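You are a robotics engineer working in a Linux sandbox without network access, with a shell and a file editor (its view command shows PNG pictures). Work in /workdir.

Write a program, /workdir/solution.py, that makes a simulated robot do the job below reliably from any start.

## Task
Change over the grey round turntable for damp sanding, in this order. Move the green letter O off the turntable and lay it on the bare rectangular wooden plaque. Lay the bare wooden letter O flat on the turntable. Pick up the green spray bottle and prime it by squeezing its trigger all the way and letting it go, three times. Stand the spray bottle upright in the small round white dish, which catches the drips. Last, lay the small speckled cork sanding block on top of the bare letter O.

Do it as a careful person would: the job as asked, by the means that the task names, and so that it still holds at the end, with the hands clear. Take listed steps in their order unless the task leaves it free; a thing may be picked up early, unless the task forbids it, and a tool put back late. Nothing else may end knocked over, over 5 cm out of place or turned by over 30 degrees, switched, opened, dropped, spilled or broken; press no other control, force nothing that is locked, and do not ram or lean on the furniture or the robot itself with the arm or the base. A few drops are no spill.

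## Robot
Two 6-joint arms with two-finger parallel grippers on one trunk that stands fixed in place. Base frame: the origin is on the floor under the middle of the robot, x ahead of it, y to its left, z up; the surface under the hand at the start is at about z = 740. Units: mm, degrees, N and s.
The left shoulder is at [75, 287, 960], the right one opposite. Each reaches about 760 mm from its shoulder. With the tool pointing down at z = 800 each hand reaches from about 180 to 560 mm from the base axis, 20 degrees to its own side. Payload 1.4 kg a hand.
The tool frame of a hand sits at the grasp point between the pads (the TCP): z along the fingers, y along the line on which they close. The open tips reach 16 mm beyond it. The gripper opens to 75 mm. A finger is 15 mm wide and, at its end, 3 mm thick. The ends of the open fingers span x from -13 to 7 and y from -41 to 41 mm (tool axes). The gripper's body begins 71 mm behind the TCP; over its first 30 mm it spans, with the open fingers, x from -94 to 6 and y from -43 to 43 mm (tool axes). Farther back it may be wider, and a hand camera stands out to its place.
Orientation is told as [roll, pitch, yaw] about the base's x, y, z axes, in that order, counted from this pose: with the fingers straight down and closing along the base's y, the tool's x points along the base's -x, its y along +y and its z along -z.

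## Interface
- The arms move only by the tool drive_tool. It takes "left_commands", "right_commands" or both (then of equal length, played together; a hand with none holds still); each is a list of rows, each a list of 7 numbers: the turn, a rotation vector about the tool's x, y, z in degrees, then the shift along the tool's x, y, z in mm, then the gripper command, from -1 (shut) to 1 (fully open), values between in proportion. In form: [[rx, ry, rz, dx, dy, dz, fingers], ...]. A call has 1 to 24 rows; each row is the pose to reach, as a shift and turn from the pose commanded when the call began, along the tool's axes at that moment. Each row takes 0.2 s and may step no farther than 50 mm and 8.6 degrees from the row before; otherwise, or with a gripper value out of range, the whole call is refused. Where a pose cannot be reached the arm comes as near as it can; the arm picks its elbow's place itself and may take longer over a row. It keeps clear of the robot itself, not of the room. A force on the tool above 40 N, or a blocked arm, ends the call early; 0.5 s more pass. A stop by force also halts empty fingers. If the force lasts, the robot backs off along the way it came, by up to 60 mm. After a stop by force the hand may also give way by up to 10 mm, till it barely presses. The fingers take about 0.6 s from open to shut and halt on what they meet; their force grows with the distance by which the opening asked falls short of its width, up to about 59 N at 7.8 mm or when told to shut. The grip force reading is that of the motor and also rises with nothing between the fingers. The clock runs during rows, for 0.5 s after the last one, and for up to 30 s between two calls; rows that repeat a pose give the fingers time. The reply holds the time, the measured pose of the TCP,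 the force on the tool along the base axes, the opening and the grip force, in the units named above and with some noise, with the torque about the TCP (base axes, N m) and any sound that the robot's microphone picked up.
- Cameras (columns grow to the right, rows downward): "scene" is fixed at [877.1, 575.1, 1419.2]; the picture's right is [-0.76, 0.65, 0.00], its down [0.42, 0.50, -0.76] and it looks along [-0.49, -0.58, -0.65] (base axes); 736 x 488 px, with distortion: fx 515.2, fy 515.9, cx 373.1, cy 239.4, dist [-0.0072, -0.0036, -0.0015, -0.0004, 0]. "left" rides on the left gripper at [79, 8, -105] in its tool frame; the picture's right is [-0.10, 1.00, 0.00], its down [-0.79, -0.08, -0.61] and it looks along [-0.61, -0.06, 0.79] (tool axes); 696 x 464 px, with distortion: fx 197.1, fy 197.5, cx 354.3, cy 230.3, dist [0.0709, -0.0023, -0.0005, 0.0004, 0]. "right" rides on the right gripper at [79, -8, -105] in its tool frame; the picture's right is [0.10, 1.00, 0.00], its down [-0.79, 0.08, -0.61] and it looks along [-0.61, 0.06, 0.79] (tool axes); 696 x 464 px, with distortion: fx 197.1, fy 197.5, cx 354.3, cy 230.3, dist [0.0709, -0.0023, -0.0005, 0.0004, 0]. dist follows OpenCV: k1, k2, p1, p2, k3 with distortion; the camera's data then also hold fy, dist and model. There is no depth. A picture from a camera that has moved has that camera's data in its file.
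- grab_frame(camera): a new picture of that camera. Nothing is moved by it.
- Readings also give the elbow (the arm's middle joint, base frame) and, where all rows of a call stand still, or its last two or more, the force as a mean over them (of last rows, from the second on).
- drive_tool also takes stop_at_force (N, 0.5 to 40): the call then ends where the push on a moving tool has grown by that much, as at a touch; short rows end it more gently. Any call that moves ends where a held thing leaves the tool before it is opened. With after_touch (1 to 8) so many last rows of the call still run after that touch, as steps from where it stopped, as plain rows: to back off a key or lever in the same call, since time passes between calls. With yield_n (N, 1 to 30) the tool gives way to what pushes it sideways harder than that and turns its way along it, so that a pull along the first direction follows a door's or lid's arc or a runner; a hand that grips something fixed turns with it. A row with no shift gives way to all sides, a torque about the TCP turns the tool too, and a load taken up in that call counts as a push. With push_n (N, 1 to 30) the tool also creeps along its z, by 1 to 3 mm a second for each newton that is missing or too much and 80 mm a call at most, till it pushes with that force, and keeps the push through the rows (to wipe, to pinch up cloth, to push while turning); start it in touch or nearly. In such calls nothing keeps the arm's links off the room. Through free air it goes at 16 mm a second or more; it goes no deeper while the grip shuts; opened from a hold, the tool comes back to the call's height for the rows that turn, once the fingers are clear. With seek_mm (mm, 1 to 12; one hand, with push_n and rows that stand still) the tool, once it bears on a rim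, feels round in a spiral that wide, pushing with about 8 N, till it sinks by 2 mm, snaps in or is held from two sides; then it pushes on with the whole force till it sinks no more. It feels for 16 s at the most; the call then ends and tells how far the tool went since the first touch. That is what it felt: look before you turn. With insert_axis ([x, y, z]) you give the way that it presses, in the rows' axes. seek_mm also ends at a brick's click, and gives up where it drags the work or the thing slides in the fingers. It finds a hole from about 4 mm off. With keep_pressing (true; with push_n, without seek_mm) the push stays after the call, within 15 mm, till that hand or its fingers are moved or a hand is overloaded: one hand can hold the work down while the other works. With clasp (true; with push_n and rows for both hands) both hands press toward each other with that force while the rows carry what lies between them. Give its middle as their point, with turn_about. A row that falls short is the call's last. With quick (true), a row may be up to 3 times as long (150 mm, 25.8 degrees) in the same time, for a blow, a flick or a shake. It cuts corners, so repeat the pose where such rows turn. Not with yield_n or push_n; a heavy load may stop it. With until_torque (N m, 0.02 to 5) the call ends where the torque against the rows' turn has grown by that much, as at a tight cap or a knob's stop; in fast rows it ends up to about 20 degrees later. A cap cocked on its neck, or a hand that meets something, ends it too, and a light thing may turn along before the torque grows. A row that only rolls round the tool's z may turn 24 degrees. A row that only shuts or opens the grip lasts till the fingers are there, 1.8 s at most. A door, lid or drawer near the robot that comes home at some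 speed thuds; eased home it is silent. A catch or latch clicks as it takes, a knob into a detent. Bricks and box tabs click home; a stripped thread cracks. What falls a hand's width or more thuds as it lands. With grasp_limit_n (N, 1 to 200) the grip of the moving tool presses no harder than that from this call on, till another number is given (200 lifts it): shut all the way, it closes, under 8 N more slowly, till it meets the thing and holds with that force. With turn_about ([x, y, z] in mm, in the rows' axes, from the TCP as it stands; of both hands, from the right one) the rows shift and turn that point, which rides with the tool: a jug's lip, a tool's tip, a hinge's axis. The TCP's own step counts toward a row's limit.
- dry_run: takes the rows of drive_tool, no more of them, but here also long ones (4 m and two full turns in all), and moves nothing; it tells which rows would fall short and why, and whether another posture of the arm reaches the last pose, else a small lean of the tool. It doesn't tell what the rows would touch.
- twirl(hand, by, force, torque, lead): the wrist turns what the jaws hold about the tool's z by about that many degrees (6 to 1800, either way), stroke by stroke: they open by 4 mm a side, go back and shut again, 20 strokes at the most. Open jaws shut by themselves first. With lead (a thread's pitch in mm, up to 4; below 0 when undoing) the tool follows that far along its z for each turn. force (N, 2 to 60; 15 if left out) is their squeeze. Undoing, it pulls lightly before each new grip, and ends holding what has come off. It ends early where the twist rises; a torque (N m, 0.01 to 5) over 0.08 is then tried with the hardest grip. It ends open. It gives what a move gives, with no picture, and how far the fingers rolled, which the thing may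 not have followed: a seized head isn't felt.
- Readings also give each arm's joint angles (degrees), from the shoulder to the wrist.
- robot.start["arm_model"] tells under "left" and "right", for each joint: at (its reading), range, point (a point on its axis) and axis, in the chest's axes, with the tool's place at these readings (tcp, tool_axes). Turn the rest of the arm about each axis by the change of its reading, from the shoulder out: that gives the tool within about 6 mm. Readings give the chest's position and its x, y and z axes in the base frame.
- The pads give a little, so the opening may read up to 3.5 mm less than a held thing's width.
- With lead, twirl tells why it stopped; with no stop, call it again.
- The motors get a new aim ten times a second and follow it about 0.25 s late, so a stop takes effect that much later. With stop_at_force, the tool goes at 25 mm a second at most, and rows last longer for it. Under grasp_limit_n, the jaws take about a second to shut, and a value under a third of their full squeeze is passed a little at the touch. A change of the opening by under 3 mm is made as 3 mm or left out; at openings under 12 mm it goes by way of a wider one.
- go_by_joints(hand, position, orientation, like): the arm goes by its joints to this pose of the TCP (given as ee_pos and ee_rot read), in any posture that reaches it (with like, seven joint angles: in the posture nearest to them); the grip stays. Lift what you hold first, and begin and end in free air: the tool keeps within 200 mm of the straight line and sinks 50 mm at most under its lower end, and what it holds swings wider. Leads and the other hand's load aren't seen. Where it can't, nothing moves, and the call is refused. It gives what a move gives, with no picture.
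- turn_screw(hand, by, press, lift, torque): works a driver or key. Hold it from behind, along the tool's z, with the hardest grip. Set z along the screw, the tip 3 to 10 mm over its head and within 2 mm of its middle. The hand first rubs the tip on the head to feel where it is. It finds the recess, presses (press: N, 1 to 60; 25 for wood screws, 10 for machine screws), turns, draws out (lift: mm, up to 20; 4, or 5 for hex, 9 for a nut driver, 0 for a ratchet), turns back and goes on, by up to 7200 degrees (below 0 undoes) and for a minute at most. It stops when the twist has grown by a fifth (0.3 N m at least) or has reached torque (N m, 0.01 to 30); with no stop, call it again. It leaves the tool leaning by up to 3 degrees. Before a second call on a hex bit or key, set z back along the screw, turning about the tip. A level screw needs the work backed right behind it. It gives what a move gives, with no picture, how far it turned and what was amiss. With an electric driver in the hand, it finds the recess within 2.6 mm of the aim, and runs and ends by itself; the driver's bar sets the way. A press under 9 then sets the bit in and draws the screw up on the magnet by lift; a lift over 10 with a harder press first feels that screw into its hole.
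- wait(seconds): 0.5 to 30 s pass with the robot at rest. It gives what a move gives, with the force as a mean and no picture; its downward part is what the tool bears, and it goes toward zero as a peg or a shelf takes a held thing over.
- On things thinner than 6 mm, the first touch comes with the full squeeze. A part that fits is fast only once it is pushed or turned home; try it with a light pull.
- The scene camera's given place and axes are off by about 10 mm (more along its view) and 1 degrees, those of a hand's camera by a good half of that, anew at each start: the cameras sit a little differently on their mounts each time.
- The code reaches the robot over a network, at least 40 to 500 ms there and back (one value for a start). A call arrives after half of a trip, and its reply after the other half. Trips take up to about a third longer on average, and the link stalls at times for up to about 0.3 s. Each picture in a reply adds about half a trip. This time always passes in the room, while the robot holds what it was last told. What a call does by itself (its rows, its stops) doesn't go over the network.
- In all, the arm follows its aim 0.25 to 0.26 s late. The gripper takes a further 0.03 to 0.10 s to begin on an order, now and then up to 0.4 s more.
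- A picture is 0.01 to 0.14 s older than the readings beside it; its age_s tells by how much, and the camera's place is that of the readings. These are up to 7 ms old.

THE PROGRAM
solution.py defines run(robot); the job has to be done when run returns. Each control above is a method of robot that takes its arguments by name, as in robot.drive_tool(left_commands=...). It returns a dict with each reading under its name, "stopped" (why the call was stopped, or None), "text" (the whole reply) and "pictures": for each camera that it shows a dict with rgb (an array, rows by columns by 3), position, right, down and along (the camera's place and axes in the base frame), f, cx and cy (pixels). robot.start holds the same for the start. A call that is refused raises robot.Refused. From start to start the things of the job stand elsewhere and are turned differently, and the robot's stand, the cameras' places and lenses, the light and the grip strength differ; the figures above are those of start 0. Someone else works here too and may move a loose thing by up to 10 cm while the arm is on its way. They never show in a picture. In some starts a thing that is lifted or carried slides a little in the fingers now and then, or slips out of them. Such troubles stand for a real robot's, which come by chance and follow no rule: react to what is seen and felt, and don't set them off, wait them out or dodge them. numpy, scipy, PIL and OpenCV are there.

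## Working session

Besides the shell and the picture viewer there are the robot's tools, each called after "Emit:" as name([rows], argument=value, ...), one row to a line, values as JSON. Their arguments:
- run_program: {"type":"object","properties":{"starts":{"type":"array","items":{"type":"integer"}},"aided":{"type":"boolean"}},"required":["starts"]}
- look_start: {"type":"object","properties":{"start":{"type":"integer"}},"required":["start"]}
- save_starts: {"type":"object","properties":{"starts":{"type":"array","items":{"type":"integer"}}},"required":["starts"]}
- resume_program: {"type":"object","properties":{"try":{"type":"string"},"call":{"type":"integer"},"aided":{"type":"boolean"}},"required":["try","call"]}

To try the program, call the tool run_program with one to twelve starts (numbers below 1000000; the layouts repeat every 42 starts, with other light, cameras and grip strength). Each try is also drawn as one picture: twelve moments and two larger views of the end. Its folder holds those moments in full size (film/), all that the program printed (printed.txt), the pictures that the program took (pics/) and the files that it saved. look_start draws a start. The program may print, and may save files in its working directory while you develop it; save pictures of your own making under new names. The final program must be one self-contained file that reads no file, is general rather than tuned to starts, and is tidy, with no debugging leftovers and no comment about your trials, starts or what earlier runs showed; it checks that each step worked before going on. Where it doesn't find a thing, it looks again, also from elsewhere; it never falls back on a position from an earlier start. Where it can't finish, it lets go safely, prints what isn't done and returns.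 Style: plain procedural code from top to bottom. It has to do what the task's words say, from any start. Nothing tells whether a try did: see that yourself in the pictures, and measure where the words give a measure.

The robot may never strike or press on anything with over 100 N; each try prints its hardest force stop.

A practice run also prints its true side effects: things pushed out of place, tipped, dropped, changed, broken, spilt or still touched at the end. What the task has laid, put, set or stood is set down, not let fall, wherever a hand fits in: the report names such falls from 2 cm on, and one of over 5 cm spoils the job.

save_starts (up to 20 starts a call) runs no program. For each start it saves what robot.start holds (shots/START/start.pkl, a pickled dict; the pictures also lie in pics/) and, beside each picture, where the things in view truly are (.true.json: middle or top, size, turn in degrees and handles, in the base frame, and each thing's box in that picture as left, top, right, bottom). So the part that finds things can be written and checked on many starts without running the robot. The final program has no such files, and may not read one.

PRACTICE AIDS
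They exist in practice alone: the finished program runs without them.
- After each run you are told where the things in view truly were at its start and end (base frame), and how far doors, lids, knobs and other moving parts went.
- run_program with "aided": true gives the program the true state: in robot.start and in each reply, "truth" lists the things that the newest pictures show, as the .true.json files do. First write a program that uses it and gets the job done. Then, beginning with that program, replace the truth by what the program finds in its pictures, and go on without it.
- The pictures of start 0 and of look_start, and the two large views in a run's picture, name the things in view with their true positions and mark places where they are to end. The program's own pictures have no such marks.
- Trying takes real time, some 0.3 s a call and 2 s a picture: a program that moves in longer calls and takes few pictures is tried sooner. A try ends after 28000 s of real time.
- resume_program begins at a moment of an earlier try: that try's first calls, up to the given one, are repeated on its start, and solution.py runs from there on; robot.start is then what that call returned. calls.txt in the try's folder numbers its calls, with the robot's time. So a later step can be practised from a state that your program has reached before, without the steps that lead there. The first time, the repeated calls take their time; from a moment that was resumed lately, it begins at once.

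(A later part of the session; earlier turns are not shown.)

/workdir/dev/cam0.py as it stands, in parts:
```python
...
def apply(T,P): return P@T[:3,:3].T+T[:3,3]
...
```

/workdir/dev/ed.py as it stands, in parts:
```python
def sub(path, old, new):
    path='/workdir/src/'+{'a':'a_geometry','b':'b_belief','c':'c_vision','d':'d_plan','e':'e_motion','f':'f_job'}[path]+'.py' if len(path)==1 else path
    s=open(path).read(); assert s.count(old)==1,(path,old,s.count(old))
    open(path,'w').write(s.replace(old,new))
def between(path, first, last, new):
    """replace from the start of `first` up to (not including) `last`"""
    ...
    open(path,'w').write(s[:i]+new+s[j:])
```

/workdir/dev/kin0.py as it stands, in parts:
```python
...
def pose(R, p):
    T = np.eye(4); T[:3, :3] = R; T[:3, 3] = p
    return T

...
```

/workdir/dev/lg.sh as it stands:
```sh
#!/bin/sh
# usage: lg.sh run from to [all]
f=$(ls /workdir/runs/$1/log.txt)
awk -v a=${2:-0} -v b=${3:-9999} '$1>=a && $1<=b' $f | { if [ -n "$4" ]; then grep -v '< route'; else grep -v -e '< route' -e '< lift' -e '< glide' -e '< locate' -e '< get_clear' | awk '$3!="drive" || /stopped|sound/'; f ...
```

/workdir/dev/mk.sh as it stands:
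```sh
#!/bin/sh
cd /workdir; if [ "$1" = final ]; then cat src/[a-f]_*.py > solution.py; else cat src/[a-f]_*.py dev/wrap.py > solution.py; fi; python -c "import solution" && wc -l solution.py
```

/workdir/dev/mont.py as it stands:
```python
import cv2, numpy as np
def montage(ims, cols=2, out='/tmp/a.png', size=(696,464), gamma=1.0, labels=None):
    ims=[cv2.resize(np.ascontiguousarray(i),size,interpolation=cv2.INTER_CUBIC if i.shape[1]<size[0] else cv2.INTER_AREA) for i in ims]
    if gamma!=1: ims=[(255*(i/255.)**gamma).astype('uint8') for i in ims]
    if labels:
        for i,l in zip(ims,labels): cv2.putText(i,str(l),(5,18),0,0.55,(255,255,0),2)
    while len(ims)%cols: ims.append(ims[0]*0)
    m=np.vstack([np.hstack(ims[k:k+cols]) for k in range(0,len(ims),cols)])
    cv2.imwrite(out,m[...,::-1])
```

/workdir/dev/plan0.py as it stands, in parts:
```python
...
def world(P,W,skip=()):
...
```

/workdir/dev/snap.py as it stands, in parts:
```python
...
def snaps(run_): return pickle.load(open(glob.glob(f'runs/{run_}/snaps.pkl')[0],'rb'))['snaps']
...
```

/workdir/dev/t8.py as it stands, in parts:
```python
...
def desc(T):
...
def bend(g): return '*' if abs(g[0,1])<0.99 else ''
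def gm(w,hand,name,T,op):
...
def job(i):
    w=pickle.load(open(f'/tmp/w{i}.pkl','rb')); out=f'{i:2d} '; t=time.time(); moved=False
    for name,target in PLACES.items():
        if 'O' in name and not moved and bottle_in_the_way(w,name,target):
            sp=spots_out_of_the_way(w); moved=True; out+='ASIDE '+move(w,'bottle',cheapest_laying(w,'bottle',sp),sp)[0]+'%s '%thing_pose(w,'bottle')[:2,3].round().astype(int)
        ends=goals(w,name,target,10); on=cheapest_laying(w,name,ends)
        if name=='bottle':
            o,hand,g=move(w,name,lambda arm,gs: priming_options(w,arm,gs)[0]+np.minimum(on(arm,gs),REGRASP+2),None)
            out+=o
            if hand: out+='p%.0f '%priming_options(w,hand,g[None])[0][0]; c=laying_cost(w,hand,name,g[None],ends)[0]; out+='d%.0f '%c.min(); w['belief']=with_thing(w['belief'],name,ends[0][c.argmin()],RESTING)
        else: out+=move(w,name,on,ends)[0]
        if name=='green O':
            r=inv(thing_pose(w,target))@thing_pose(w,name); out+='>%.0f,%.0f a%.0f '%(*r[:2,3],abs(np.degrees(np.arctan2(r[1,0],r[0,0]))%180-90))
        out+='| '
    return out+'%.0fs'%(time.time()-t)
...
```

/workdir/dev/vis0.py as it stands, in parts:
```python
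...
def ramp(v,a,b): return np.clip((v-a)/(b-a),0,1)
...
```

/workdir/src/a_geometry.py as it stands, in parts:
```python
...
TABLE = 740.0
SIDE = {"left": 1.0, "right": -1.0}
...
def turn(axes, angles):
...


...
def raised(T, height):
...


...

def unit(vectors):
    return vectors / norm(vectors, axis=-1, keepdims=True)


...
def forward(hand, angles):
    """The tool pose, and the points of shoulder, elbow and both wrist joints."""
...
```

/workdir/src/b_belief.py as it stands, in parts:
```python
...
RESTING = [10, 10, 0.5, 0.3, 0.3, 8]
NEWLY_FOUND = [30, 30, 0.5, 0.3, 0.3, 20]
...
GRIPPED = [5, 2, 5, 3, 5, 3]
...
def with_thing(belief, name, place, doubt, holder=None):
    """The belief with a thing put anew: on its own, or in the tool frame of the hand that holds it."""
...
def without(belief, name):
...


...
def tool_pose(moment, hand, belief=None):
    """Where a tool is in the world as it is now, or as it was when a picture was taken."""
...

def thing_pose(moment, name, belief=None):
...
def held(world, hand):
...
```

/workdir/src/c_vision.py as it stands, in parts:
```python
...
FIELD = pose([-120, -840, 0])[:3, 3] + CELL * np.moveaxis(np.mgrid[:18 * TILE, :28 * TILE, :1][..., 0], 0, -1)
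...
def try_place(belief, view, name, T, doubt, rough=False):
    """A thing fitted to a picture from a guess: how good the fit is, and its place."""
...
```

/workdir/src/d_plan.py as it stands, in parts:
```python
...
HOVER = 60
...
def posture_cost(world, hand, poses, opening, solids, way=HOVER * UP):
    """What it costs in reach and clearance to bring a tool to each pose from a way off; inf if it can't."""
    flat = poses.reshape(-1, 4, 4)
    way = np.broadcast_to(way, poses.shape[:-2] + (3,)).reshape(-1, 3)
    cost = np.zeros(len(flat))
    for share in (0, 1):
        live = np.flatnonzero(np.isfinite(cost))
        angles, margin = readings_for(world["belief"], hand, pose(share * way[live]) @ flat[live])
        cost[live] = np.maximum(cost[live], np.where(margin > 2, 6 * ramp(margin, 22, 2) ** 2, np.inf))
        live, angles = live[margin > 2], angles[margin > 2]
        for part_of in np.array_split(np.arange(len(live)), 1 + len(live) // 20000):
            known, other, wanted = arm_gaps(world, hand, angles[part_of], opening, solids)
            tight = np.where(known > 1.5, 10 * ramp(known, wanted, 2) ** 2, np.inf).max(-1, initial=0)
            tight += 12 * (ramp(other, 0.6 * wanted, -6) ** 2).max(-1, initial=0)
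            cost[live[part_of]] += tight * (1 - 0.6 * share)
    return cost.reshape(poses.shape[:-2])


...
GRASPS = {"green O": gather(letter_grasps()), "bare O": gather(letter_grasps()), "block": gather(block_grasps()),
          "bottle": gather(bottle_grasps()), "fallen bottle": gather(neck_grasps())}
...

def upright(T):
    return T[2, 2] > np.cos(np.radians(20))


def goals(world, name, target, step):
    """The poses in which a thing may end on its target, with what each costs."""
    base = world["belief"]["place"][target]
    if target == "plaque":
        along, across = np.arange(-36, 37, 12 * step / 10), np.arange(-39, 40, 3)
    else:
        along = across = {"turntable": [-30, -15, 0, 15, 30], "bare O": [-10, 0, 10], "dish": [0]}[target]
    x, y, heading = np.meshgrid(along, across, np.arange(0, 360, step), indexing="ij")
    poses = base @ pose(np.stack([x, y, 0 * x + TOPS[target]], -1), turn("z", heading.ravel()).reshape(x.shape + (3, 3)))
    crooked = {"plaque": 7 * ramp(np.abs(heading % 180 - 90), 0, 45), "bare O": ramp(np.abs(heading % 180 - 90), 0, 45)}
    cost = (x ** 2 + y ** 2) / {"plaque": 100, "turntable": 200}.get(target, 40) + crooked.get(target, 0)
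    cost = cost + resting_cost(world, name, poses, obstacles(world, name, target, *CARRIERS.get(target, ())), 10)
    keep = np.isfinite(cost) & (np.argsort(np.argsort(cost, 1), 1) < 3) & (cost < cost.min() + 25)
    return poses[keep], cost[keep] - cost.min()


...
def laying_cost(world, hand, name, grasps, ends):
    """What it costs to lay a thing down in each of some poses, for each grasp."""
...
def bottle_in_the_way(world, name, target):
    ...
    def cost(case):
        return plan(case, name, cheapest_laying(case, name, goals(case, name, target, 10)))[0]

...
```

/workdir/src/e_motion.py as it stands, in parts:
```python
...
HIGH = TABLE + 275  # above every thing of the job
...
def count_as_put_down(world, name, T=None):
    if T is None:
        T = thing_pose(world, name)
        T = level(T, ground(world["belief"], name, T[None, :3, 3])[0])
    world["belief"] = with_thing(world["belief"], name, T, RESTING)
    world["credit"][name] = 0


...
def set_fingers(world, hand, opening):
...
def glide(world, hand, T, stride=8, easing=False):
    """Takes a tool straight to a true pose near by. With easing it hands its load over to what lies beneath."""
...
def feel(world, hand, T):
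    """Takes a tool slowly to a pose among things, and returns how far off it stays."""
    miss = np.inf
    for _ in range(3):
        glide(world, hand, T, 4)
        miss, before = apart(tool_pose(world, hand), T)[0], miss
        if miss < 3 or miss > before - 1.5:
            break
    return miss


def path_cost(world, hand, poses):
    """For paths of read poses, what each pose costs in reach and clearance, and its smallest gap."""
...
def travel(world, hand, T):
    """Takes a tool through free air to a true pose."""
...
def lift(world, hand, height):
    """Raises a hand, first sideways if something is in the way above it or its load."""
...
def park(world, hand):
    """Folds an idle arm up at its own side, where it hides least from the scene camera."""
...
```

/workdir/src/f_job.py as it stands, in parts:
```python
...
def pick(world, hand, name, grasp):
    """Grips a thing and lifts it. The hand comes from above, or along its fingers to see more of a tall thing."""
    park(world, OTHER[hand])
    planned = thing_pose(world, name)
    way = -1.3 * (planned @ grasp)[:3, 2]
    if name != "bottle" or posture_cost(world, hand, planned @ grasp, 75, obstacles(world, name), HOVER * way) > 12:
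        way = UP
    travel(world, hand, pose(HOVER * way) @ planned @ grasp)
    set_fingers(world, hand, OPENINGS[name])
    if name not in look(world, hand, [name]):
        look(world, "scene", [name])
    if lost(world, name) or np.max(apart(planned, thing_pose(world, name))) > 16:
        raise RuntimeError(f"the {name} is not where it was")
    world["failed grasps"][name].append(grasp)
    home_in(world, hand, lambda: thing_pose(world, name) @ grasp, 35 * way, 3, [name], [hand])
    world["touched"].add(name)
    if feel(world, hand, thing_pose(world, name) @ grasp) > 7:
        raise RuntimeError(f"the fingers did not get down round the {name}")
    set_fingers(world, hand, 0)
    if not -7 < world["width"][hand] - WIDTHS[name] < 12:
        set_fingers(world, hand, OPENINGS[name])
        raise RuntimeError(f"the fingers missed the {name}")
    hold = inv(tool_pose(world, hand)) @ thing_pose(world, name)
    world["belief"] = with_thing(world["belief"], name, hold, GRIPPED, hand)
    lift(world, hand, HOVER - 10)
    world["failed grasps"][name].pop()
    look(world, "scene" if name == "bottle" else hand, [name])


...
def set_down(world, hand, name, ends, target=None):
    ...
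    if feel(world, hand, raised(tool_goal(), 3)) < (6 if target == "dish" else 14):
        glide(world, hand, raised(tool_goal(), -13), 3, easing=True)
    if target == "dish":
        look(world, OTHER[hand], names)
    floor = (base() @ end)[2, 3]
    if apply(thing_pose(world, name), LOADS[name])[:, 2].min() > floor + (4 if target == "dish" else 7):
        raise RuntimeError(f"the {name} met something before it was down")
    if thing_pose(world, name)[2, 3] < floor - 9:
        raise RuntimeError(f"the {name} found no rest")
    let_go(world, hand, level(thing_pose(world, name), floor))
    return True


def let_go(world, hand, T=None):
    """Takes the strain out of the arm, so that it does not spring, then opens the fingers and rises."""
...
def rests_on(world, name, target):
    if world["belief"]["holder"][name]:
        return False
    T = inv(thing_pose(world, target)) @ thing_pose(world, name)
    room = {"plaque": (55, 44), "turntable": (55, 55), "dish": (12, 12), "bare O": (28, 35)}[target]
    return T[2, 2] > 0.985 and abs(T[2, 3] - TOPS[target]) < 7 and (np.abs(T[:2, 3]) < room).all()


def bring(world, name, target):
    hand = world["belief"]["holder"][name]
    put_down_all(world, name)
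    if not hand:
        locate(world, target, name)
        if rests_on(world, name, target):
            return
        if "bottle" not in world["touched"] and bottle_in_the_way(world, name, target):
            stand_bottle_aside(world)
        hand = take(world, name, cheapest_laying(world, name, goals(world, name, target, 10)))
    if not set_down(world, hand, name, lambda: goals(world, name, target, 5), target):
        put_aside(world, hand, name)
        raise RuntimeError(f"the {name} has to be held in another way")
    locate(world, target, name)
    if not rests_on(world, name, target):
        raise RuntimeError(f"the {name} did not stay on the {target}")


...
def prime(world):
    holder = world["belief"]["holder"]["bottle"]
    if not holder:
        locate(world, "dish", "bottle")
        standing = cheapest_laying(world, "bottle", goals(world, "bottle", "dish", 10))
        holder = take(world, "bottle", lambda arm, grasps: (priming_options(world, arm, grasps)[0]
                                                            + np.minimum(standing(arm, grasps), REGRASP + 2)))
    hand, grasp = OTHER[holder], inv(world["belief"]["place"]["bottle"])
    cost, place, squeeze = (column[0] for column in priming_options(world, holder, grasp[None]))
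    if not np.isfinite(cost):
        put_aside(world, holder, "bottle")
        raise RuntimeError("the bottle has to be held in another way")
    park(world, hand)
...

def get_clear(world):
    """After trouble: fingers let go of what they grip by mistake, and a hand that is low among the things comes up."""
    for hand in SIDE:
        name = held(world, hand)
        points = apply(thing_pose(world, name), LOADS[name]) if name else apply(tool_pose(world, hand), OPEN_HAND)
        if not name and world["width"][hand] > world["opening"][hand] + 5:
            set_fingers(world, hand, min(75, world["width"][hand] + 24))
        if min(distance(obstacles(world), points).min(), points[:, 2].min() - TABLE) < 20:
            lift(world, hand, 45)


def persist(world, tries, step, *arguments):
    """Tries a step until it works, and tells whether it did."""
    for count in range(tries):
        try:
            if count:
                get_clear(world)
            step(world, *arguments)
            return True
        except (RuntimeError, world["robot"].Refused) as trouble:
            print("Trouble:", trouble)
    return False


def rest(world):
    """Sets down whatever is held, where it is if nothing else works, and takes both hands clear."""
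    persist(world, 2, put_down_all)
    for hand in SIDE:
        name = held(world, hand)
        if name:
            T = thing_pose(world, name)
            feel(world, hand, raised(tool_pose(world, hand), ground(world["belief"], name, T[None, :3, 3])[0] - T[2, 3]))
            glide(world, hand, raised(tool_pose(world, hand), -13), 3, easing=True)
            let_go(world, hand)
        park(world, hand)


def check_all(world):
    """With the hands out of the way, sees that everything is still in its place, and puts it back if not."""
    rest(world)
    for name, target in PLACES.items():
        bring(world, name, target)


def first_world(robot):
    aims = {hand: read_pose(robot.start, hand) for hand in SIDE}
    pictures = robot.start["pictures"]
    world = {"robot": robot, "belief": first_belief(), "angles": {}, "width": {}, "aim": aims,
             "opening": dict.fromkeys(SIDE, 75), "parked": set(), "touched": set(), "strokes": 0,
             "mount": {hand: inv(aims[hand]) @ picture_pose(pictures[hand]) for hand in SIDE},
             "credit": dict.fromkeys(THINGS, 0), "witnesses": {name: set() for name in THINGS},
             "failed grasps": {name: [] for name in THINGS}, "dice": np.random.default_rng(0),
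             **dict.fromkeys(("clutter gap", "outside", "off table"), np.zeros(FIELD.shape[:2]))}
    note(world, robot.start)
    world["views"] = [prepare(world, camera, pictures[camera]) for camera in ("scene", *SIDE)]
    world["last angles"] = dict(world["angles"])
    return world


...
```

```bash
cd /workdir; export OMP_NUM_THREADS=1; python - <<'E'
import sys; sys.path.insert(0,'dev')
from ed import *
sub('d','''            tight = np.where(known > 1.5, 10 * ramp(known, wanted, 2) ** 2, np.inf).max(-1, initial=0)
''','''            tight = 10 * ramp(known, wanted, 2) ** 2 + 30 * ramp(known, 0.5 * wanted, 0) ** 2 * (wanted > 20)
            tight = np.where(known > 1.5, tight, np.inf).max(-1, initial=0)
''')
E
python dev/t8.py 2 4 19 29 34 37; cat > /tmp/opt.py <<'E'
import sys; sys.path.insert(0,'dev')
from t8 import *
for i in map(int,sys.argv[1:]):
    w=pickle.load(open(f'/tmp/w{i}.pkl','rb')); w['belief']=without(w['belief'],'bottle')
    print(i,{n:(thing_pose(w,n)[:2,3].round(),round(np.degrees(np.arctan2(*thing_pose(w,n)[1::-1,0])))) for n in('plaque','turntable')})
    ends=goals(w,'green O','plaque',5); G,gc=GRASPS['green O']
    for hand in SIDE:
        c=laying_cost(w,hand,'green O',G,ends)+gc[:,None]
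        seen=set()
        for k in np.argsort(c.ravel())[:300]:
            g,e=np.unravel_index(k,c.shape)
            if not np.isfinite(c[g,e]): break
            r=inv(thing_pose(w,'plaque'))@ends[0][e]; T=ends[0][e]@G[g]; key=(bend(G[g]),desc(T))
            if key in seen: continue
            seen.add(key); print(' ',hand,'%.0f'%c[g,e],'grasp %.0f end %.0f'%(gc[g],ends[1][e]),key,gm(w,hand,'green O',T,54),r[:2,3].round(),'a%.0f'%abs(np.degrees(np.arctan2(r[1,0],r[0,0]))%180-90),'h%.0f'%np.degrees(np.arctan2(T[1,2],T[0,2])),T[:3,3].round())
E
python /tmp/opt.py 34 37 29
```

```text
 2 10lt60m3 L >0,3 a10 | 0rt36 L | 4lt75 p1 d1 | 6lt0 @740 0rt36 L | 7s
 4 ASIDE 9lt40 L [600 240] 14rt52 @740g10 6lt52 Lm8 >-12,9 a0 | 0rt36 L | 3lt75 p1 d0 | 0rt47 L | 7s
19 20r*t56 Lg12 >0,-3 a0 | 0rt36 L | 8rt45 @740 2lt55 p1 d0 | 0rt36 L | 13s
29 ASIDE 2lt75 L [750 240] 20lt60 Lm8 >-36,-0 a10 | 0rt27 L | 5lt75 p3 d0 | 0rt42 L | 6s
34 52r*t56 Lg5m4 >-36,-3 a20 | 0rt36 L | 3lt50 p3 d0 | 0rt36 L | 8s
37 ASIDE 12lt55 L [630 150] 32r*t56 Lm5 >36,-18 a20 | 1rt42 L | 5lt75 p1 d0 | 0rt47 L | 5s
34 {'plaque': (array([728., -44.]), -63), 'turntable': (array([ 601., -163.]), -135)}
  left 33 grasp 3 end 15 ('', 't64') g8m4 [-36.  -3.] a15 h-48 [677. -32. 786.]
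  right 34 grasp 14 end 14 ('*', 't56') m3 [-24.  -3.] a45 h18 [683.  18. 787.]
  right 41 grasp 3 end 25 ('', 't64') g8m7 [-36.   0.] a75 h12 [697.  23. 786.]
  right 49 grasp 3 end 20 ('', 't60') g-2m4 [-36.   0.] a60 h-3 [711. -49. 786.]
37 {'plaque': (array([726., -80.]), 137), 'turntable': (array([ 636., -198.]), -135)}
  right 32 grasp 14 end 13 ('*', 't56') m5 [ 36. -18.] a20 h31 [673.  -3. 787.]
29 {'plaque': (array([726., -46.]), -61), 'turntable': (array([ 601., -163.]), -135)}
  left 17 grasp 3 end 10 ('', 't60') m4 [-30.   3.] a10 h-51 [679. -34. 787.]
  left 22 grasp 3 end 4 ('', 't64') g8m3 [-18.   6.] a10 h-51 [689. -45. 786.]
  left 22 grasp 2 end 14 ('', 't56') m2 [-36.  -3.] a10 h-51 [670. -31. 787.]
  left 27 grasp 14 end 7 ('*', 't56') m4 [-24.  -3.] a15 h-10 [704.  25. 787.]
  right 29 grasp 14 end 9 ('*', 't56') m3 [-24.  -3.] a25 h18 [684.  21. 787.]
  right 40 grasp 3 end 22 ('', 't64') g8m3 [-36.   6.] a70 h9 [701.  24. 786.]
  right 58 grasp 14 end 18 ('*', 't52') g4m2 [-36.  -3.] a35 h28 [669.  26. 788.]
```

```bash
cd /workdir; grep -n "set_down \[" runs/017_start0/log.txt | sed 's/  */ /g' | cut -c1-100; a=$(grep "set_down \['left', 'bottle', 'dish'" runs/017_start0/log.txt | head -1 | awk '{print $1}'); W=170 dev/lg.sh 017_start0 $((a-22)) $((a+6)) all | grep -v -e '< locate'
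```

```text
89: 48 112.6 < set_down ['right', 'green O', 'plaque'] True 7.1s
134: 74 157.6 < set_down ['right', 'bare O', 'turntable'] True 2.2s
235:141 265.3 < set_down ['left', 'bottle', 'dish'] True 6.9s
291:198 344.6 < set_down ['left', 'bottle', 'dish'] True 7.0s
339:227 398.6 < set_down ['right', 'block', 'bare O'] True 4.0s
120 240.3 drive l 8 [604.7 282.4 991.9] w 23.8 f 59.1 [-15.3 -0.9 -10.4] 
120 240.3 < travel [left] [600.9 280.6 1018.6] h-17 t49 miss [-3.9 3.1 -4.9]
121 240.3 look#44 scene bot dis | tur gre bot bar dis pla blo | (0,-2,0) bot(1,3,4 t2/2)
122 240.3 look#45 scene dis | tur gre bot bar dis pla blo | (0,-2,0) bot(1,3,4 t2/2)
124 247.6 drive r 24 [386.2 -122.4 1028.2] w 75.0 f 0.0 [-1.5 -0.6 0.5] 
125 249.2 drive r 5 [341.1 -29.2 1026.4] w 75.0 f 0.0 [2.9 0.4 2.4] 
125 249.2 < travel [right] [341.7 -31.2 1030.8] h91 t54 miss [-1.5 -0.8 -3. ]
125 249.2 < watch_bottle [right]
128 251.6 < glide [left] miss [-1.4 -0.1 0.3] 0.2deg
129 251.6 look#46 scene bot dis | tur gre bot bar dis pla | (0,-2,0) bot(0,2,4 t0/1)
130 251.6 look#47 right bot dis | bot dis | (0,-2,0) bot(1,2,3 t0/1)
130 251.6 < home_in [left] miss [-1.2 0.2 -0.7] 0.3deg
131 254.4 drive l 3 [608. 279.5 947.9] w 23.8 f 58.7 [0. -0.3 -2.9] 
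131 254.4 < glide [left] miss [-1.9 1.8 -0.8] 0.5deg
132 254.4 look#48 scene bot dis | tur gre bot bar dis pla | (1,-2,0) bot(0,2,4 t0/1)
133 254.4 look#49 right bot dis | bot dis | (0,-2,0) bot(1,1,3 t0/1)
134 257.0 drive l 1 [607.9 279.3 946.8] w 23.8 f 59.3 [0.9 0.8 -2.8] 
134 257.0 < glide [left] miss [-1.6 0.7 -2.1] 0.7deg
134 257.0 < home_in [left] miss [-1.6 0.7 -2.1] 0.7deg
135 258.0 drive l 2 [609.1 280.2 941.6] w 23.8 f 59.1 [0.1 0.8 -2.1] 
135 258.0 < glide [left] miss [-0.4 1.7 0.8] 0.4deg
136 259.8 drive l 6 [611.7 276.3 937.5] w 23.8 f 59.0 [3.1 1.3 8. ] 
136 259.8 < glide [left] miss [1.6 -2.3 13.5] 1.5deg
137 259.8 look#50 right bot dis? | bot | (0,-2,0) bot(-0,0,1 t1/1)
138 261.9 drive l 2 [611.8 276.7 937.5] w 23.8 f 58.6 [-1.5 -0.2 0.6] 
139 263.1 drive l 2 [611.8 276.8 937.5] w 63.8 f 0.2 [0.1 0.8 0.4] 
140 265.3 drive l 8 [611.6 276.8 992.3] w 63.8 f 0.0 [-8.3 -1.2 -3.9] 
140 265.3 < glide [left] miss [-0.2 0. -5.6] 0.8deg
141 265.3 look#51 left bot | tur gre bot bar pla | JUMP [bot] (1,-1,0) bot(-1,-6,2 t8/0)
141 265.3 < set_down [left, bottle, dish] True
142 265.3 look#52 scene dis bot | tur gre bot bar dis pla | (1,-1,0) bot(-2,-6,2 t8/0)
142 265.3 < get_clear []
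143 265.3 look#53 scene dis bot | tur gre bot bar dis pla | (1,-1,0) bot(-2,-6,2 t8/0)
143 265.3 < plan [bottle] cost 0.3 left [592.9 260. 962.8] h-14 t50 spot False
145 279.5 drive r 24 [301.7 -453.3 1040.8] w 75.0 f 0.1 [-0.6 1.3 -4.5] 
146 281.1 drive r 5 [233. -500.4 1049.2] w 75.0 f 0.2 [0.2 0. -2. ] 
146 281.1 < travel [right] [233.6 -506.8 1050. ] h-50 t20 miss [-0.1 0.2 0.4]
```

```bash
cd /workdir; export OMP_NUM_THREADS=1; cat > dev/t13.py <<'E'
import sys; sys.path.insert(0,'dev')
from load import *
for run in sys.argv[1:]:
  for f in sorted(glob.glob(f'runs/{run}/snaps.pkl')):
    S=pickle.load(open(f,'rb'))['snaps']; print(f); last=None
    for k,s in enumerate(S):
        if not s['truth'] or 'bottle' not in s['after']['place'] or 'dish' not in s['after']['place']: continue
        th=s['truth']['things'] if isinstance(s['truth'],dict) else s['truth']; d={t['name']:t for t in th}
        if 'water mister' not in d or 'mixing dish' not in d: continue
        b,di=d['water mister'],d['mixing dish']; c=np.array(b['centre']); dc=np.array(di.get('centre',di.get('top')))
        if norm(c[:2]-dc[:2])>40 or c[2]>900: continue
        R=turn('z',b['yaw']); rel=(c-dc)@R+[8.7,0,0]
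        w={**s['world'],'belief':s['after']}; B=thing_pose(w,'bottle'); D=thing_pose(w,'dish')
        mid=(apply(B,np.array([[0,0,112.5]]))[0]-D[:3,3])@R; base=(B[:3,3]-D[:3,3])@R
        line=f"true mid {rel[:2]} z {c[2]} tilt {b.get('tilt')} dish {dc} | bel mid {mid[:2]} base {base} {s['after']['holder']['bottle']}"
        if line[:60]!=last: print(k,s['call'],s['camera'],line)
        last=line[:60]
E
python dev/t13.py '017_start0' '017_start34' 017_start19 017_start4 '012_start[123]'
```

```text
runs/017_start0/snaps.pkl
46 129 scene true mid [ 1.7 -1.2] z 892.0 tilt 0 dish [591. 282. 754.] | bel mid [ 1.5 -1.5] base [ 2.1 -0.5 42.9] left
48 132 scene true mid [ 2.7 -0.9] z 870.0 tilt 0 dish [591. 282. 754.] | bel mid [ 2.6 -1.3] base [ 3.7  0.9 21.3] left
50 137 right true mid [-1.1 -2.1] z 862.0 tilt 1 dish [591. 281. 754.] | bel mid [-1.4 -0.1] base [-0.1  1.1 10.9] left
51 141 left true mid [-0.4 11.8] z 861.0 tilt 8 dish [592. 281. 754.] | bel mid [-3.4 20.2] base [-3.3 20.1 10. ] None
60 184 scene true mid [ 3.4 -3.5] z 893.0 tilt 2 dish [580. 274. 754.] | bel mid [ 4.8 -1.5] base [ 7.4  0.4 39.9] left
62 189 scene true mid [ 2.1 -2.5] z 871.0 tilt 1 dish [580. 274. 754.] | bel mid [ 3.7 -2.1] base [ 6.1 -0.3 20.5] left
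64 194 right true mid [-0.3 -1.2] z 861.0 tilt 0 dish [580. 274. 754.] | bel mid [-0.7 -0.5] base [-0.   1.2 10.9] left
65 198 left true mid [-0.6 -4.2] z 862.0 tilt 3 dish [580. 274. 754.] | bel mid [ -4.5 -10. ] base [-4.5 -9.8  9.8] None
runs/017_start34/snaps.pkl
58 164 scene true mid [-3.1 -2.4] z 887.0 tilt 1 dish [610. 245. 754.] | bel mid [-0.8 -0.2] base [-3.4 -1.7 41.8] left
60 170 scene true mid [1.7 1.2] z 870.0 tilt 0 dish [610. 245. 754.] | bel mid [2.2 1.3] base [ 1.3  0.2 22.2] left
62 174 right true mid [ 1.5 -0.2] z 861.0 tilt 1 dish [610. 246. 754.] | bel mid [2.3 0.4] base [ 1.1 -1.3 10.3] left
63 178 left true mid [1.7 4.8] z 861.0 tilt 4 dish [610. 246. 754.] | bel mid [ 5.4 11. ] base [ 5.4 10.8  9.8] None
runs/017_start19/snaps.pkl
72 259 scene true mid [5.9 2.2] z 891.0 tilt 3 dish [634. 167. 754.] | bel mid [5.  3.1] base [ 0.3  0.8 40.9] left
74 264 scene true mid [5.6 3.2] z 872.0 tilt 3 dish [634. 167. 754.] | bel mid [6.5 1.9] base [ 2.3  0.4 20.9] left
76 270 right true mid [4.  1.7] z 862.0 tilt 3 dish [633. 167. 754.] | bel mid [3.5 0.2] base [-1.6 -1.8  9.2] left
runs/017_start4/snaps.pkl
62 280 scene true mid [-8.2 -2.6] z 896.0 tilt 0 dish [748. 313. 754.] | bel mid [-5.9 -3.2] base [-5.7 -2.1 45.8] left
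64 286 scene true mid [-6.2 -3.3] z 874.0 tilt 1 dish [748. 313. 754.] | bel mid [-2.4 -3.8] base [ 0.9 -2.5 23.3] left
66 293 right true mid [-2.2 -2.4] z 861.0 tilt 1 dish [752. 313. 754.] | bel mid [-1.9 -0. ] base [ 2.9  2.8 12.1] left
67 297 left true mid [-2.3 -1.4] z 861.0 tilt 1 dish [752. 313. 754.] | bel mid [-3.1 -2.8] base [-3.1 -2.8  9.9] None
runs/012_start1/snaps.pkl
44 122 scene true mid [ 0.6 -1.7] z 893.0 tilt 1 dish [419. 363. 754.] | bel mid [-0.8 -0.5] base [ 1.5 -2.8 42.5] left
46 125 scene true mid [-0.3  0.3] z 869.0 tilt 1 dish [419. 363. 754.] | bel mid [-1.3  1.3] base [-0.1 -0.7 18.8] left
48 129 right true mid [-2.2  2.4] z 861.0 tilt 1 dish [419. 363. 754.] | bel mid [-4.4  1.4] base [-1.3 -0.  10.1] left
49 133 left true mid [-2.1  5.4] z 861.0 tilt 3 dish [420. 363. 754.] | bel mid [-9.3  7.6] base [-9.3  7.5 10. ] None
runs/012_start2/snaps.pkl
63 167 scene true mid [3.6 2.9] z 884.0 tilt 1 dish [748. 258. 754.] | bel mid [2.8 3. ] base [ 5.2  1.4 34.2] left
64 168 right true mid [4.6 2.9] z 884.0 tilt 1 dish [748. 258. 754.] | bel mid [3.3 3.2] base [ 5.9  2.3 34. ] left
67 182 scene true mid [4.7 0.9] z 882.0 tilt 1 dish [736. 256. 754.] | bel mid [3.1 2.9] base [ 6.5  0.1 32.5] left
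68 183 right true mid [4.7 0.9] z 881.0 tilt 1 dish [736. 256. 754.] | bel mid [3.3 2.7] base [ 6.4  0.5 31.1] left
69 186 scene true mid [-0.3  2.2] z 899.0 tilt 2 dish [736. 256. 754.] | bel mid [-2.4  3.2] base [-3.7 -0.2 47.9] left
71 189 scene true mid [1.7 2.1] z 875.0 tilt 1 dish [736. 256. 754.] | bel mid [0.1 2.4] base [ 0.4 -0.9 23.8] left
73 194 right true mid [1.6 4.9] z 863.0 tilt 1 dish [738. 256. 754.] | bel mid [-2.5  3.4] base [-3.1  0.5 10.3] left
74 198 left true mid [-0.4 -5.8] z 861.0 tilt 4 dish [738. 256. 754.] | bel mid [-6.5 -7.2] base [-6.5 -7.2 10.1] None
runs/012_start3/snaps.pkl
52 145 scene true mid [-1.3  1. ] z 892.0 tilt 1 dish [691. 291. 754.] | bel mid [-2.7  2. ] base [-2.3 -0.3 43.2] left
54 148 scene true mid [-2.3  2. ] z 869.0 tilt 1 dish [691. 291. 754.] | bel mid [-2.9  2.1] base [-3.  -0.1 20.4] left
56 152 right true mid [-0.4  2.8] z 861.0 tilt 1 dish [692. 291. 754.] | bel mid [-1.8  1.6] base [-0.3 -0.6  9.5] left
57 156 left true mid [-0.4  5.8] z 861.0 tilt 3 dish [692. 291. 754.] | bel mid [0.6 9. ] base [ 0.6  8.9 10.1] None
```

```bash
cd /workdir; cat src/b_belief.py; sed -n 135,352p src/c_vision.py
```

```text
# ---------------------------------------------------------------- what is believed
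# The filter's state: the twist of the scene camera; for each arm the offsets of its six joints,
# the shift of its base and the twist of its camera; and a twist for each thing.

SLOT = {"scene": slice(0, 6), "left": slice(6, 21), "right": slice(21, 36)}
SLOT.update({name: slice(36 + 6 * k, 42 + 6 * k) for k, name in enumerate(THINGS)})
STATES = 36 + 6 * len(THINGS)
SCENE_DOUBT = [8, 8, 15, 0.9, 0.9, 0.9]
ARM_DOUBT = [0.4, 0.4, 0.7, 3.5, 1.2, 2, 6, 4, 3, 4, 4, 6, 0.5, 0.5, 0.5]
ARM_DRIFT = [0.03, 0.05, 0.05, 0.15, 0.1, 0.15, 0.3, 0.3, 0.3, 0, 0, 0, 0, 0, 0]
RESTING = [10, 10, 0.5, 0.3, 0.3, 8]
NEWLY_FOUND = [30, 30, 0.5, 0.3, 0.3, 20]
REST_DRIFT = [0.4, 0.4, 0, 0, 0, 0.3]
GRIPPED = [5, 2, 5, 3, 5, 3]
GRIP_DRIFT = [1, 0.3, 1, 0.5, 1.5, 0.5]


def first_belief():
    """Nothing found yet. A wrist that reads wrongly in pitch still has its fingertips near their reading."""
    spread = np.diag(np.r_[SCENE_DOUBT, ARM_DOUBT, ARM_DOUBT, np.ones(STATES - 36)])
    for hand in SIDE:
        first = SLOT[hand].start
        spread[first + 6, first + 3] = 240 * np.radians(ARM_DOUBT[3])
    return {"error": np.zeros(STATES), "cov": spread @ spread.T, "place": {}, "holder": {}}


def with_thing(belief, name, place, doubt, holder=None):
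    """The belief with a thing put anew: on its own, or in the tool frame of the hand that holds it."""
    cov, slot = belief["cov"].copy(), SLOT[name]
    cov[slot], cov[:, slot] = 0, 0
    cov[slot, slot] = np.diag(np.square(doubt))
    return {"error": belief["error"], "cov": cov, "place": {**belief["place"], name: place},
            "holder": {**belief["holder"], name: holder}}


def without(belief, name):
    return {**belief, **{key: {k: v for k, v in belief[key].items() if k != name} for key in ("place", "holder")}}


def nudged(belief, step):
    """The belief moved by one step of the state, or by many side by side."""
    places = {}
    for name, T in belief["place"].items():
        pivot = np.zeros(3) if belief["holder"][name] else T[:3, 3]
        places[name] = pose(pivot) @ twist(step[..., SLOT[name]]) @ pose(-pivot) @ T
    return {**belief, "error": belief["error"] + step, "place": places}


def true_arm(belief, hand, angles):
    """Where the tool and the joints truly are at these joint readings."""
    error = belief["error"][..., SLOT[hand]]
    T, joints = forward(hand, angles + error[..., :6])
    return pose(error[..., 6:9]) @ T, joints + error[..., None, 6:9]


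def readings_for(belief, hand, T):
    """The joint readings that put the tool truly at a pose, and the margin to the arm's limits."""
    error = belief["error"][SLOT[hand]]
    angles, stretch = backward(hand, pose(-error[6:9]) @ T)
    angles = angles - error[:6]
    return angles, np.minimum(stretch / 1.5, np.minimum(angles - JOINT_LOW, JOINT_HIGH - angles).min(-1))


def tool_pose(moment, hand, belief=None):
    """Where a tool is in the world as it is now, or as it was when a picture was taken."""
    return true_arm(belief or moment["belief"], hand, moment["angles"][hand])[0]


def thing_pose(moment, name, belief=None):
    belief = belief or moment["belief"]
    holder = belief["holder"][name]
    return tool_pose(moment, holder, belief) @ belief["place"][name] if holder else belief["place"][name]


def camera_pose(view, belief):
    camera = view["camera"]
    mount = twist(belief["error"][..., SLOT[camera]][..., -6:])
    if camera == "scene":
        return view["pose"] @ mount
    return tool_pose(view, camera, belief) @ view["mount"] @ mount


def held(world, hand):
    return next((name for name, holder in world["belief"]["holder"].items() if holder == hand), None)


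def finger_solids(T, width):
    return [("finger", T @ pose([0, width / 2, 0])), ("thumb", T @ pose([0, -width / 2, 0]))]


def arm_solids(belief, hand, angles, width):
    """One arm as (shape, pose) pairs, its camera last."""
    T, joints = true_arm(belief, hand, angles)
    solids = [("shoulder", pose(joints[0]))]
    for shape, a, b in zip(("upper arm", "forearm", "wrist"), joints, joints[1:]):
        solids.append((shape, pose(a, Rotation.align_vectors(b - a, UP)[0].as_matrix())))
    return solids + finger_solids(T, width) + [("palm", T), ("camera", T)]


def all_solids(view, belief):
    """Everything known that can stand in a camera's way."""
    solids = [("stand", np.eye(4))] + [(name, thing_pose(view, name, belief)) for name in belief["place"]]
    for hand in SIDE:
        arm = arm_solids(belief, hand, view["angles"][hand], view["width"][hand])
        solids += arm[:-1] if hand == view["camera"] else arm
    return solids


def ground(belief, name, points):
    """The height at which a thing would rest with its middle over each point."""
    height = np.full(points.shape[:-1], TABLE)
    for other in CARRIERS.get(name, ()):
        if other in belief["place"] and not belief["holder"][other]:
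            T = belief["place"][other]
            over = side_distance(SHAPES[other][0]["rows"][-1:], apply(inv(T), points)) < 0
            height = np.where(over, np.maximum(height, T[2, 3] + TOPS[other]), height)
    return height


CARRIERS = {"green O": ["turntable", "plaque"], "bare O": ["turntable"], "bottle": ["dish"],
            "block": ["turntable", "bare O"]}
    jump = norm(sample(view["image"], inner) - sample(view["image"], outer), axis=-1)
    inside, outside = sample_colours(view, colours, inner), sample_colours(view, colours, outer)
    return (jump / (jump + 0.12) * (0.1 + 0.9 * inside) * (1 - 0.6 * outside) * in_frame(view, inner)).mean(0)


def rough_step(view, edges, cov):
    """Where the belief is vague, a step of the state that brings the outlines onto their colours."""
    rng = np.random.default_rng(0)
    rim = np.flatnonzero(~edges["crease"])
    rim = rim[::1 + len(rim) // 400]
    root = np.linalg.cholesky(cov + 1e-9 * np.eye(STATES))
    _, size, ways = np.linalg.svd(edges["slope"][rim].reshape(-1, STATES) @ root, full_matrices=False)
    ways = root @ ways[size > 1.5 * np.sqrt(len(rim))].T
    if not ways.size:
        return np.zeros(STATES)
    moves = edges["slope"][rim] @ ways
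    middle, spread = np.zeros(ways.shape[1]), np.full(ways.shape[1], 1.4)
    for gap in (8, 6, 4, 3, 2.5):
        tries = middle + spread * rng.standard_normal((400, len(middle)))
        pixels = edges["pixel"][rim, None] + np.swapaxes(moves @ tries.T, 1, 2)
        aside = gap * edges["normal"][rim, None]
        score = rim_score(view, edges["colour"][rim], pixels - aside, pixels + aside) - 0.002 * (tries ** 2).sum(1)
        best = tries[np.argsort(-score)[:20]]
        middle, spread = best.mean(0), 1.2 * best.std(0)
    return ways @ middle


def fit(belief, view, names, rough=True):
    """The belief updated by the edges of some shapes, and for each the quality and the visible share."""
    known = inv(belief["cov"])
    step, information, marks = np.zeros(STATES), known, {}
    for reaches in ((), (8, 5, 4), (3, 2, 2))[not rough:]:
        edges = expected_edges(nudged(belief, step), view, names)
        if not edges:
            return belief, {}
        if not reaches:
            step = rough_step(view, edges, belief["cov"])
            continue
        slope = np.einsum("nk,nks->ns", edges["normal"], edges["slope"])
        _, owner, counts = np.unique(edges["name"], return_inverse=True, return_counts=True)
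        trust = 20 / np.maximum(counts, 80)[owner] / (0.3 ** 2 + (0.6 * edges["scale"]) ** 2)
        slack = np.maximum(1, 0.8 * edges["scale"])
        origin = step
        for reach in reaches:
            offset, quality = match_edges(view, edges, edges["pixel"] + edges["slope"] @ (step - origin), reach + 1)
            wanted = offset + slope @ step
            for _ in range(3):
                miss = (wanted - slope @ step) / slack
                weight = trust * quality / (1 + (miss / (0.35 * reach)) ** 2)
                information = known + slope.T @ (weight[:, None] * slope)
                step = np.linalg.solve(information, slope.T @ (weight * wanted))
        agrees = quality * ramp(np.abs(wanted - slope @ step) / slack, 1.6, 0.6)
        for name in set(edges["name"]):
            own = edges["name"] == name
            marks[name] = agrees[own].sum() / np.where(edges["crease"][own], 0.6, 1).sum(), edges["share"][own][0]
    return {**nudged(belief, step), "cov": inv(information)}, marks


# ---------------------------------------------------------------- finding things

CELL, TILE = 5.0, 12
FIELD = pose([-120, -840, 0])[:3, 3] + CELL * np.moveaxis(np.mgrid[:18 * TILE, :28 * TILE, :1][..., 0], 0, -1)
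LYING = [pose([0, 0, 25.5], turn("x", side)) @ pose([0, 0, -90]) for side in (90, -90)]
RESTS = {name: [pose([0, 0, 0], turn("z", heading)) for heading in headings] for name, headings in
         {"turntable": [0], "dish": [0], "bottle": range(0, 360, 30),
          **dict.fromkeys(["green O", "bare O", "plaque", "block"], range(0, 180, 12))}.items()}
FALLEN = [pose([0, 0, 0], turn("z", heading)) @ T for T in LYING for heading in range(0, 360, 12)]
SURE = {"turntable": 0.38, "green O": 0.42, "bottle": 0.33, "bare O": 0.47, "dish": 0.46, "plaque": 0.48, "block": 0.48}
LIKELY = 0.55  # the part of such a merit that bears out a place where a thing is expected
COARSEST = 4.0  # mm a pixel, beyond which a picture is not searched


def candidates(belief, view, name, rests, near):
    """The poses, tile by tile over the table, at which a thing's outline suits the picture best."""
    camera = camera_pose(view, belief)
    spots = FIELD + ground(belief, name, FIELD)[..., None] * UP
    body = SHAPES[name][0]
    middle = spots + apply(rests[0], (body["low"] + body["high"])[None] / 2)[0, 2] * UP
    pixels = project(view, apply(inv(camera), middle))
    suits = cv2.blur(sample(view["colours"][body["colour"]], pixels) * in_frame(view, pixels), (13, 13))
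    others = [(other, T) for other, T in belief["place"].items() if not belief["holder"][other]]
    allowed = (suits > 0.25) & (distance(others, spots + 25 * UP) > 8)
    allowed &= norm(spots - camera[:3, 3], axis=-1) < COARSEST * view["focal"][0]
    if near is not None:
        allowed &= norm(FIELD[..., :2] - near[:2], axis=-1) < 170
    tiles = np.c_[np.argwhere(allowed) // TILE, spots[allowed][:, 2]]
    found = []
    for tile in np.unique(tiles, axis=0):
        places = spots[allowed][(tiles == tile).all(1)]
        for rest in rests:
            points, normals, crease, colour = outline(name, apply(inv(rest), camera[None, :3, 3] - places.mean(0))[0])
            rim = np.flatnonzero(~crease)
            rim = rim[::1 + len(rim) // 80]
            inner, outer = (project(view, apply(inv(camera), apply(rest, points[rim] + side * normals[rim])[:, None] + places))
                            for side in (-4, 4))
            score = rim_score(view, colour[rim], inner, outer)
            found.append((score.max(), pose(places[score.argmax()]) @ rest))
    chosen = []
    for _, T in sorted(found, key=lambda item: -item[0])[:60]:
        if all(np.max(np.divide(apart(T, other), (15, 20))) > 1 for other in chosen):
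            chosen.append(T)
    return chosen[:7]


def face_points(name):
    """Points all over the face that tells a thing: its top, or the bottle's shoulder."""
    body = SHAPES[name][0]
    if name == "bottle":
        points = body["skins"][0][0].reshape(-1, 3)
        return points[(points[:, 2] > 85) & (points[:, 2] < 135)]
    points = (FIELD[:45, :45] - FIELD[22, 22]).reshape(-1, 3) + body["high"][2] * UP
    return points[part_distance(body, points - 4.5 * UP) < -4]


FACES = {name: face_points(name) for name in THINGS}


def face_evidence(belief, view, name):
    """How much of a thing's face has its colour in a picture, from 0 to 1."""
    camera, T = camera_pose(view, belief), thing_pose(view, name, belief)
    points = apply(T, FACES[name])
    pixels = project(view, apply(inv(camera), points))
    pixels = pixels[in_frame(view, pixels) & ~hidden(all_solids(view, belief), points, camera[:3, 3])][None]
    above = np.array([thing_pose(view, other, belief)[:3, 3] - T[:3, 3] for other in belief["place"]])
    shaded = ((norm(above[:, :2], axis=1) < 70) & (above[:, 2] > 5)).any()
    if pixels.shape[1] < 20 or (shaded and name in ("plaque", "dish")):
        return 0.7
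    suits = ramp(np.mean(sample(view["colours"][SHAPES[name][0]["colour"]], pixels) > 0.35), 0.45, 0.9)
    if name == "plaque":
        shades = sample(view["image"], pixels)[0]
        usual = np.median(shades, 0)
        suits *= ramp(np.mean(norm(shades - usual, axis=1) < 0.15 * norm(usual)), 0.3, 0.85)
    return suits


def judge(belief, view, name, marks):
    """How well a picture bears out a thing's place, and how well it shows that place, both from 0 to 1."""
    if name not in marks:
        return 0, 0
    quality, share = marks[name]
    coarseness = norm(camera_pose(view, belief)[:3, 3] - thing_pose(view, name, belief)[:3, 3]) / view["focal"][0]
    return (quality * ramp(share, 0, 0.35) * (0.3 + 0.7 * face_evidence(belief, view, name)),
            ramp(share, 0.15, 0.45) * ramp(coarseness, COARSEST, 0.7 * COARSEST))


def try_place(belief, view, name, T, doubt, rough=False):
    """A thing fitted to a picture from a guess: how good the fit is, and its place."""
    trial, marks = fit(with_thing(belief, name, T, doubt, belief["holder"].get(name)), view, [name], rough)
    return judge(trial, view, name, marks)[0], trial["place"][name]


def search(world, belief, view, name, anywhere):
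    """The best fit of a thing where it is believed to be, else around there or all over the table."""
    found = [(0, None)]
    place = belief["place"].get(name)
    if belief["holder"].get(name):
        for droop in (0, -12, 12, -25, 25):
            found.append(try_place(belief, view, name, pose([0, 0, 0], turn("y", droop)) @ place, GRIPPED, True))
            if found[-1][0] > SURE[name] + 0.1:
                break
        return max(found, key=lambda item: item[0])
    if place is not None:
        found.append(try_place(belief, view, name, place, RESTING, True))
    near = None if anywhere or place is None else place[:3, 3]
    for rests in [RESTS[name]] + [FALLEN] * (name == "bottle" and name in world["touched"]):
        if max(quality for quality, _ in found) < SURE[name] + 0.12:
            for T in candidates(without(belief, name), view, name, rests, near):
                found.append(try_place(belief, view, name, T, RESTING))
    return max(found, key=lambda item: item[0])


def drifted(world, view):
    """The belief grown less sure since the last picture."""
    belief, drift = world["belief"], np.zeros(STATES)
    for hand in SIDE:
        moved = np.abs(view["angles"][hand] - world["last angles"][hand]).max()
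        drift[SLOT[hand]] = np.multiply(ARM_DRIFT, min(1, 0.2 + moved / 25))
    for name, holder in belief["holder"].items():
        drift[SLOT[name]] = GRIP_DRIFT if holder else REST_DRIFT
    world["last angles"] = view["angles"]
    return {**belief, "cov": belief["cov"] + np.diag(drift ** 2)}


def study(world, view, wanted=(), anywhere=False):
    """Updates the belief by a picture, finds anew what has moved, and returns the things recognised.

    A thing's credit is the best merit that it has had in its place, until a picture shows it missing there.
    A hand's camera sees too little of a bottle that hangs from that same hand.
    """
    belief = drifted(world, view)
    things = [name for name in THINGS if (name, belief["holder"].get(name)) != ("bottle", view["camera"])]
    fitted, marks = fit(belief, view, things + FINGERS)
    good = [name for name, (quality, _) in marks.items()
            if quality > (LIKELY * SURE[name] if name in THINGS and not belief["holder"][name] else 0.18)]
    belief = fitted if len(good) == len(marks) else fit(belief, view, good)[0]
    seen = []
    for name in things:
        quality, telling = judge(fitted, view, name, marks)
        credit = max(quality, world["credit"][name] * (1 - telling * ramp(quality / SURE[name], 0.45, 0.2)))
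        if name in wanted or (telling > 0.5 and quality < LIKELY * SURE[name]):
            better, place = search(world, belief, view, name, anywhere and name in wanted)
            holder = belief["holder"].get(name)
            if holder or (telling > 0.5 and better and apart(place, belief["place"][name])[0] < 50):
                rival = quality + (0.15 if holder else 0.08)
            else:
                rival = credit + 0.08 if anywhere or credit < LIKELY * SURE[name] else np.inf
            if better > max(SURE[name], rival):
                belief = with_thing(belief, name, place, GRIPPED if holder else NEWLY_FOUND, holder)
                belief = fit(belief, view, [name], rough=False)[0]
                quality, credit, world["witnesses"][name] = better, better, set()
        if quality > LIKELY * SURE[name]:
            seen.append(name)
        if quality > SURE[name]:
            world["witnesses"][name].add(view["camera"])
        world["credit"][name] = credit
    world["belief"] = belief
    return seen
```

```bash
cd /workdir; export OMP_NUM_THREADS=1; python - <<'E'
import sys; sys.path.insert(0,'dev')
from ed import *
# doubts that suit the way a thing rests
sub('b','''NEWLY_FOUND = [30, 30, 0.5, 0.3, 0.3, 20]
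''','''LEANING = [5, 5, 1, 4, 4, 8]
''')
sub('b','''def without(belief, name):''','''def doubt_at_rest(name, T):
    """How closely a guessed place holds. A bottle may lean, unless it stands on the table."""
    return LEANING if name == "bottle" and (T[2, 3] > TABLE + 5 or not upright(T)) else RESTING


def without(belief, name):''')
sub('d','''def upright(T):
    return T[2, 2] > np.cos(np.radians(20))


''','')
sub('a','''def unit(vectors):''','''def upright(T, lean=20):
    return T[2, 2] > np.cos(np.radians(lean))


def unit(vectors):''')
sub('c','try_place(belief, view, name, place, RESTING, True)','try_place(belief, view, name, place, doubt_at_rest(name, place), True)')
sub('c','found.append(try_place(belief, view, name, T, RESTING))','found.append(try_place(belief, view, name, T, doubt_at_rest(name, T)))')
sub('c','''                belief = with_thing(belief, name, place, GRIPPED if holder else NEWLY_FOUND, holder)
''','''                doubt = GRIPPED if holder else np.multiply(doubt_at_rest(name, place), [3, 3, 1, 1, 1, 2.5])
                belief = with_thing(belief, name, place, doubt, holder)
''')
sub('c','''LYING = [pose([0, 0, 25.5], turn("x", side)) @ pose([0, 0, -90]) for side in (90, -90)]''','''LYING = [pose([0, 0, 23.5], turn("x", side)) @ pose([0, 0, -90]) for side in (98, -98)]''')
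sub('e','with_thing(world["belief"], name, T, RESTING)\n    world["credit"]','with_thing(world["belief"], name, T, doubt_at_rest(name, T))\n    world["credit"]')
sub('e','if miss < 3 or miss > before - 1.5:','if miss < 3 or miss > min(25, before - 1.5):')
sub('f','''    return T[2, 2] > 0.985 and abs''','''    return upright(T, 6.5) and abs''')
# finer goals for far targets
sub('d','''def goals(world, name, target, step):
    """The poses in which a thing may end on its target, with what each costs."""
    base = world["belief"]["place"][target]
''','''def goals(world, name, target, fine=False):
    """The poses in which a thing may end on its target, with what each costs. Far away, few are in reach."""
    base = world["belief"]["place"][target]
    step = 5 if fine or np.hypot(base[0, 3] - 60, abs(base[1, 3]) - 300) > 690 else 10
''')
sub('d','goals(case, name, target, 10)','goals(case, name, target)')
sub('f','goals(world, name, target, 10)','goals(world, name, target)')
sub('f','goals(world, name, target, 5)','goals(world, name, target, fine=True)')
sub('f','goals(world, "bottle", "dish", 10)','goals(world, "bottle", "dish")')
sub('dev/t8.py','goals(w,name,target,10)','goals(w,name,target)')
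# no rest, put back
sub('f','''        raise RuntimeError(f"the {name} found no rest")
''','''        world["off table"] = np.maximum(world["off table"], 60 - norm(FIELD[..., :2] - (base() @ end)[:2, 3], axis=-1))
        raise RuntimeError(f"the {name} found no rest")
''')
sub('f','''    hold = inv(tool_pose(world, hand)) @ thing_pose(world, name)
''','''    world["taken at"][hand] = tool_pose(world, hand)
    hold = inv(tool_pose(world, hand)) @ thing_pose(world, name)
''')
between('f','def get_clear(world):','def persist(','''def get_clear(world):
    """After trouble: fingers let go of what they grip by mistake, and a hand that is low among the things comes up."""
    for hand in SIDE:
        if not held(world, hand) and world["width"][hand] > world["opening"][hand] + 5:
            set_fingers(world, hand, min(75, world["width"][hand] + 24))
        if tool_pose(world, hand)[2, 3] < HIGH and path_cost(world, hand, forward(hand, world["angles"][hand][None])[0])[1] < 15:
            lift(world, hand, 45)


''')
between('f','def rest(world):','def check_all(','''def rest(world):
    """Sets down whatever is held, where it came from if nothing else works, and takes both hands clear."""
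    persist(world, 2, put_down_all)
    for hand in SIDE:
        if held(world, hand):
            travel(world, hand, raised(world["taken at"][hand], HOVER))
            feel(world, hand, world["taken at"][hand])
            glide(world, hand, raised(tool_pose(world, hand), -13), 3, easing=True)
            let_go(world, hand)
        park(world, hand)


''')
sub('f','"touched": set(), "strokes": 0,','"touched": set(), "taken at": {}, "strokes": 0,')
E
grep -n NEWLY src/*; python dev/t8.py 34 37 29 19 0; dev/mk.sh
```

```text
34 41r*t56 Lg10m6 >-36,-3 a35 | 0rt36 L | 3lt50 p3 d0 | 0rt36 L | 13s
37 ASIDE 12lt55 L [630 150] 32r*t56 Lm5 >36,-18 a20 | 1rt42 L | 5lt75 p1 d0 | 0rt47 L | 10s
29 ASIDE 2lt75 L [750 240] 18lt60 Lm4 >-30,3 a10 | 0rt27 L | 5lt75 p3 d0 | 0rt42 L | 11s
19 20r*t56 Lg12 >0,-3 a0 | 0rt36 L | 8rt45 @740 2lt55 p1 d0 | 0rt36 L | 22s
 0 18r*t56 L >0,9 a10 | 0rt27 L | 1lt50 p0 d0 | 1rt36 L | 9s
1831 solution.py
```

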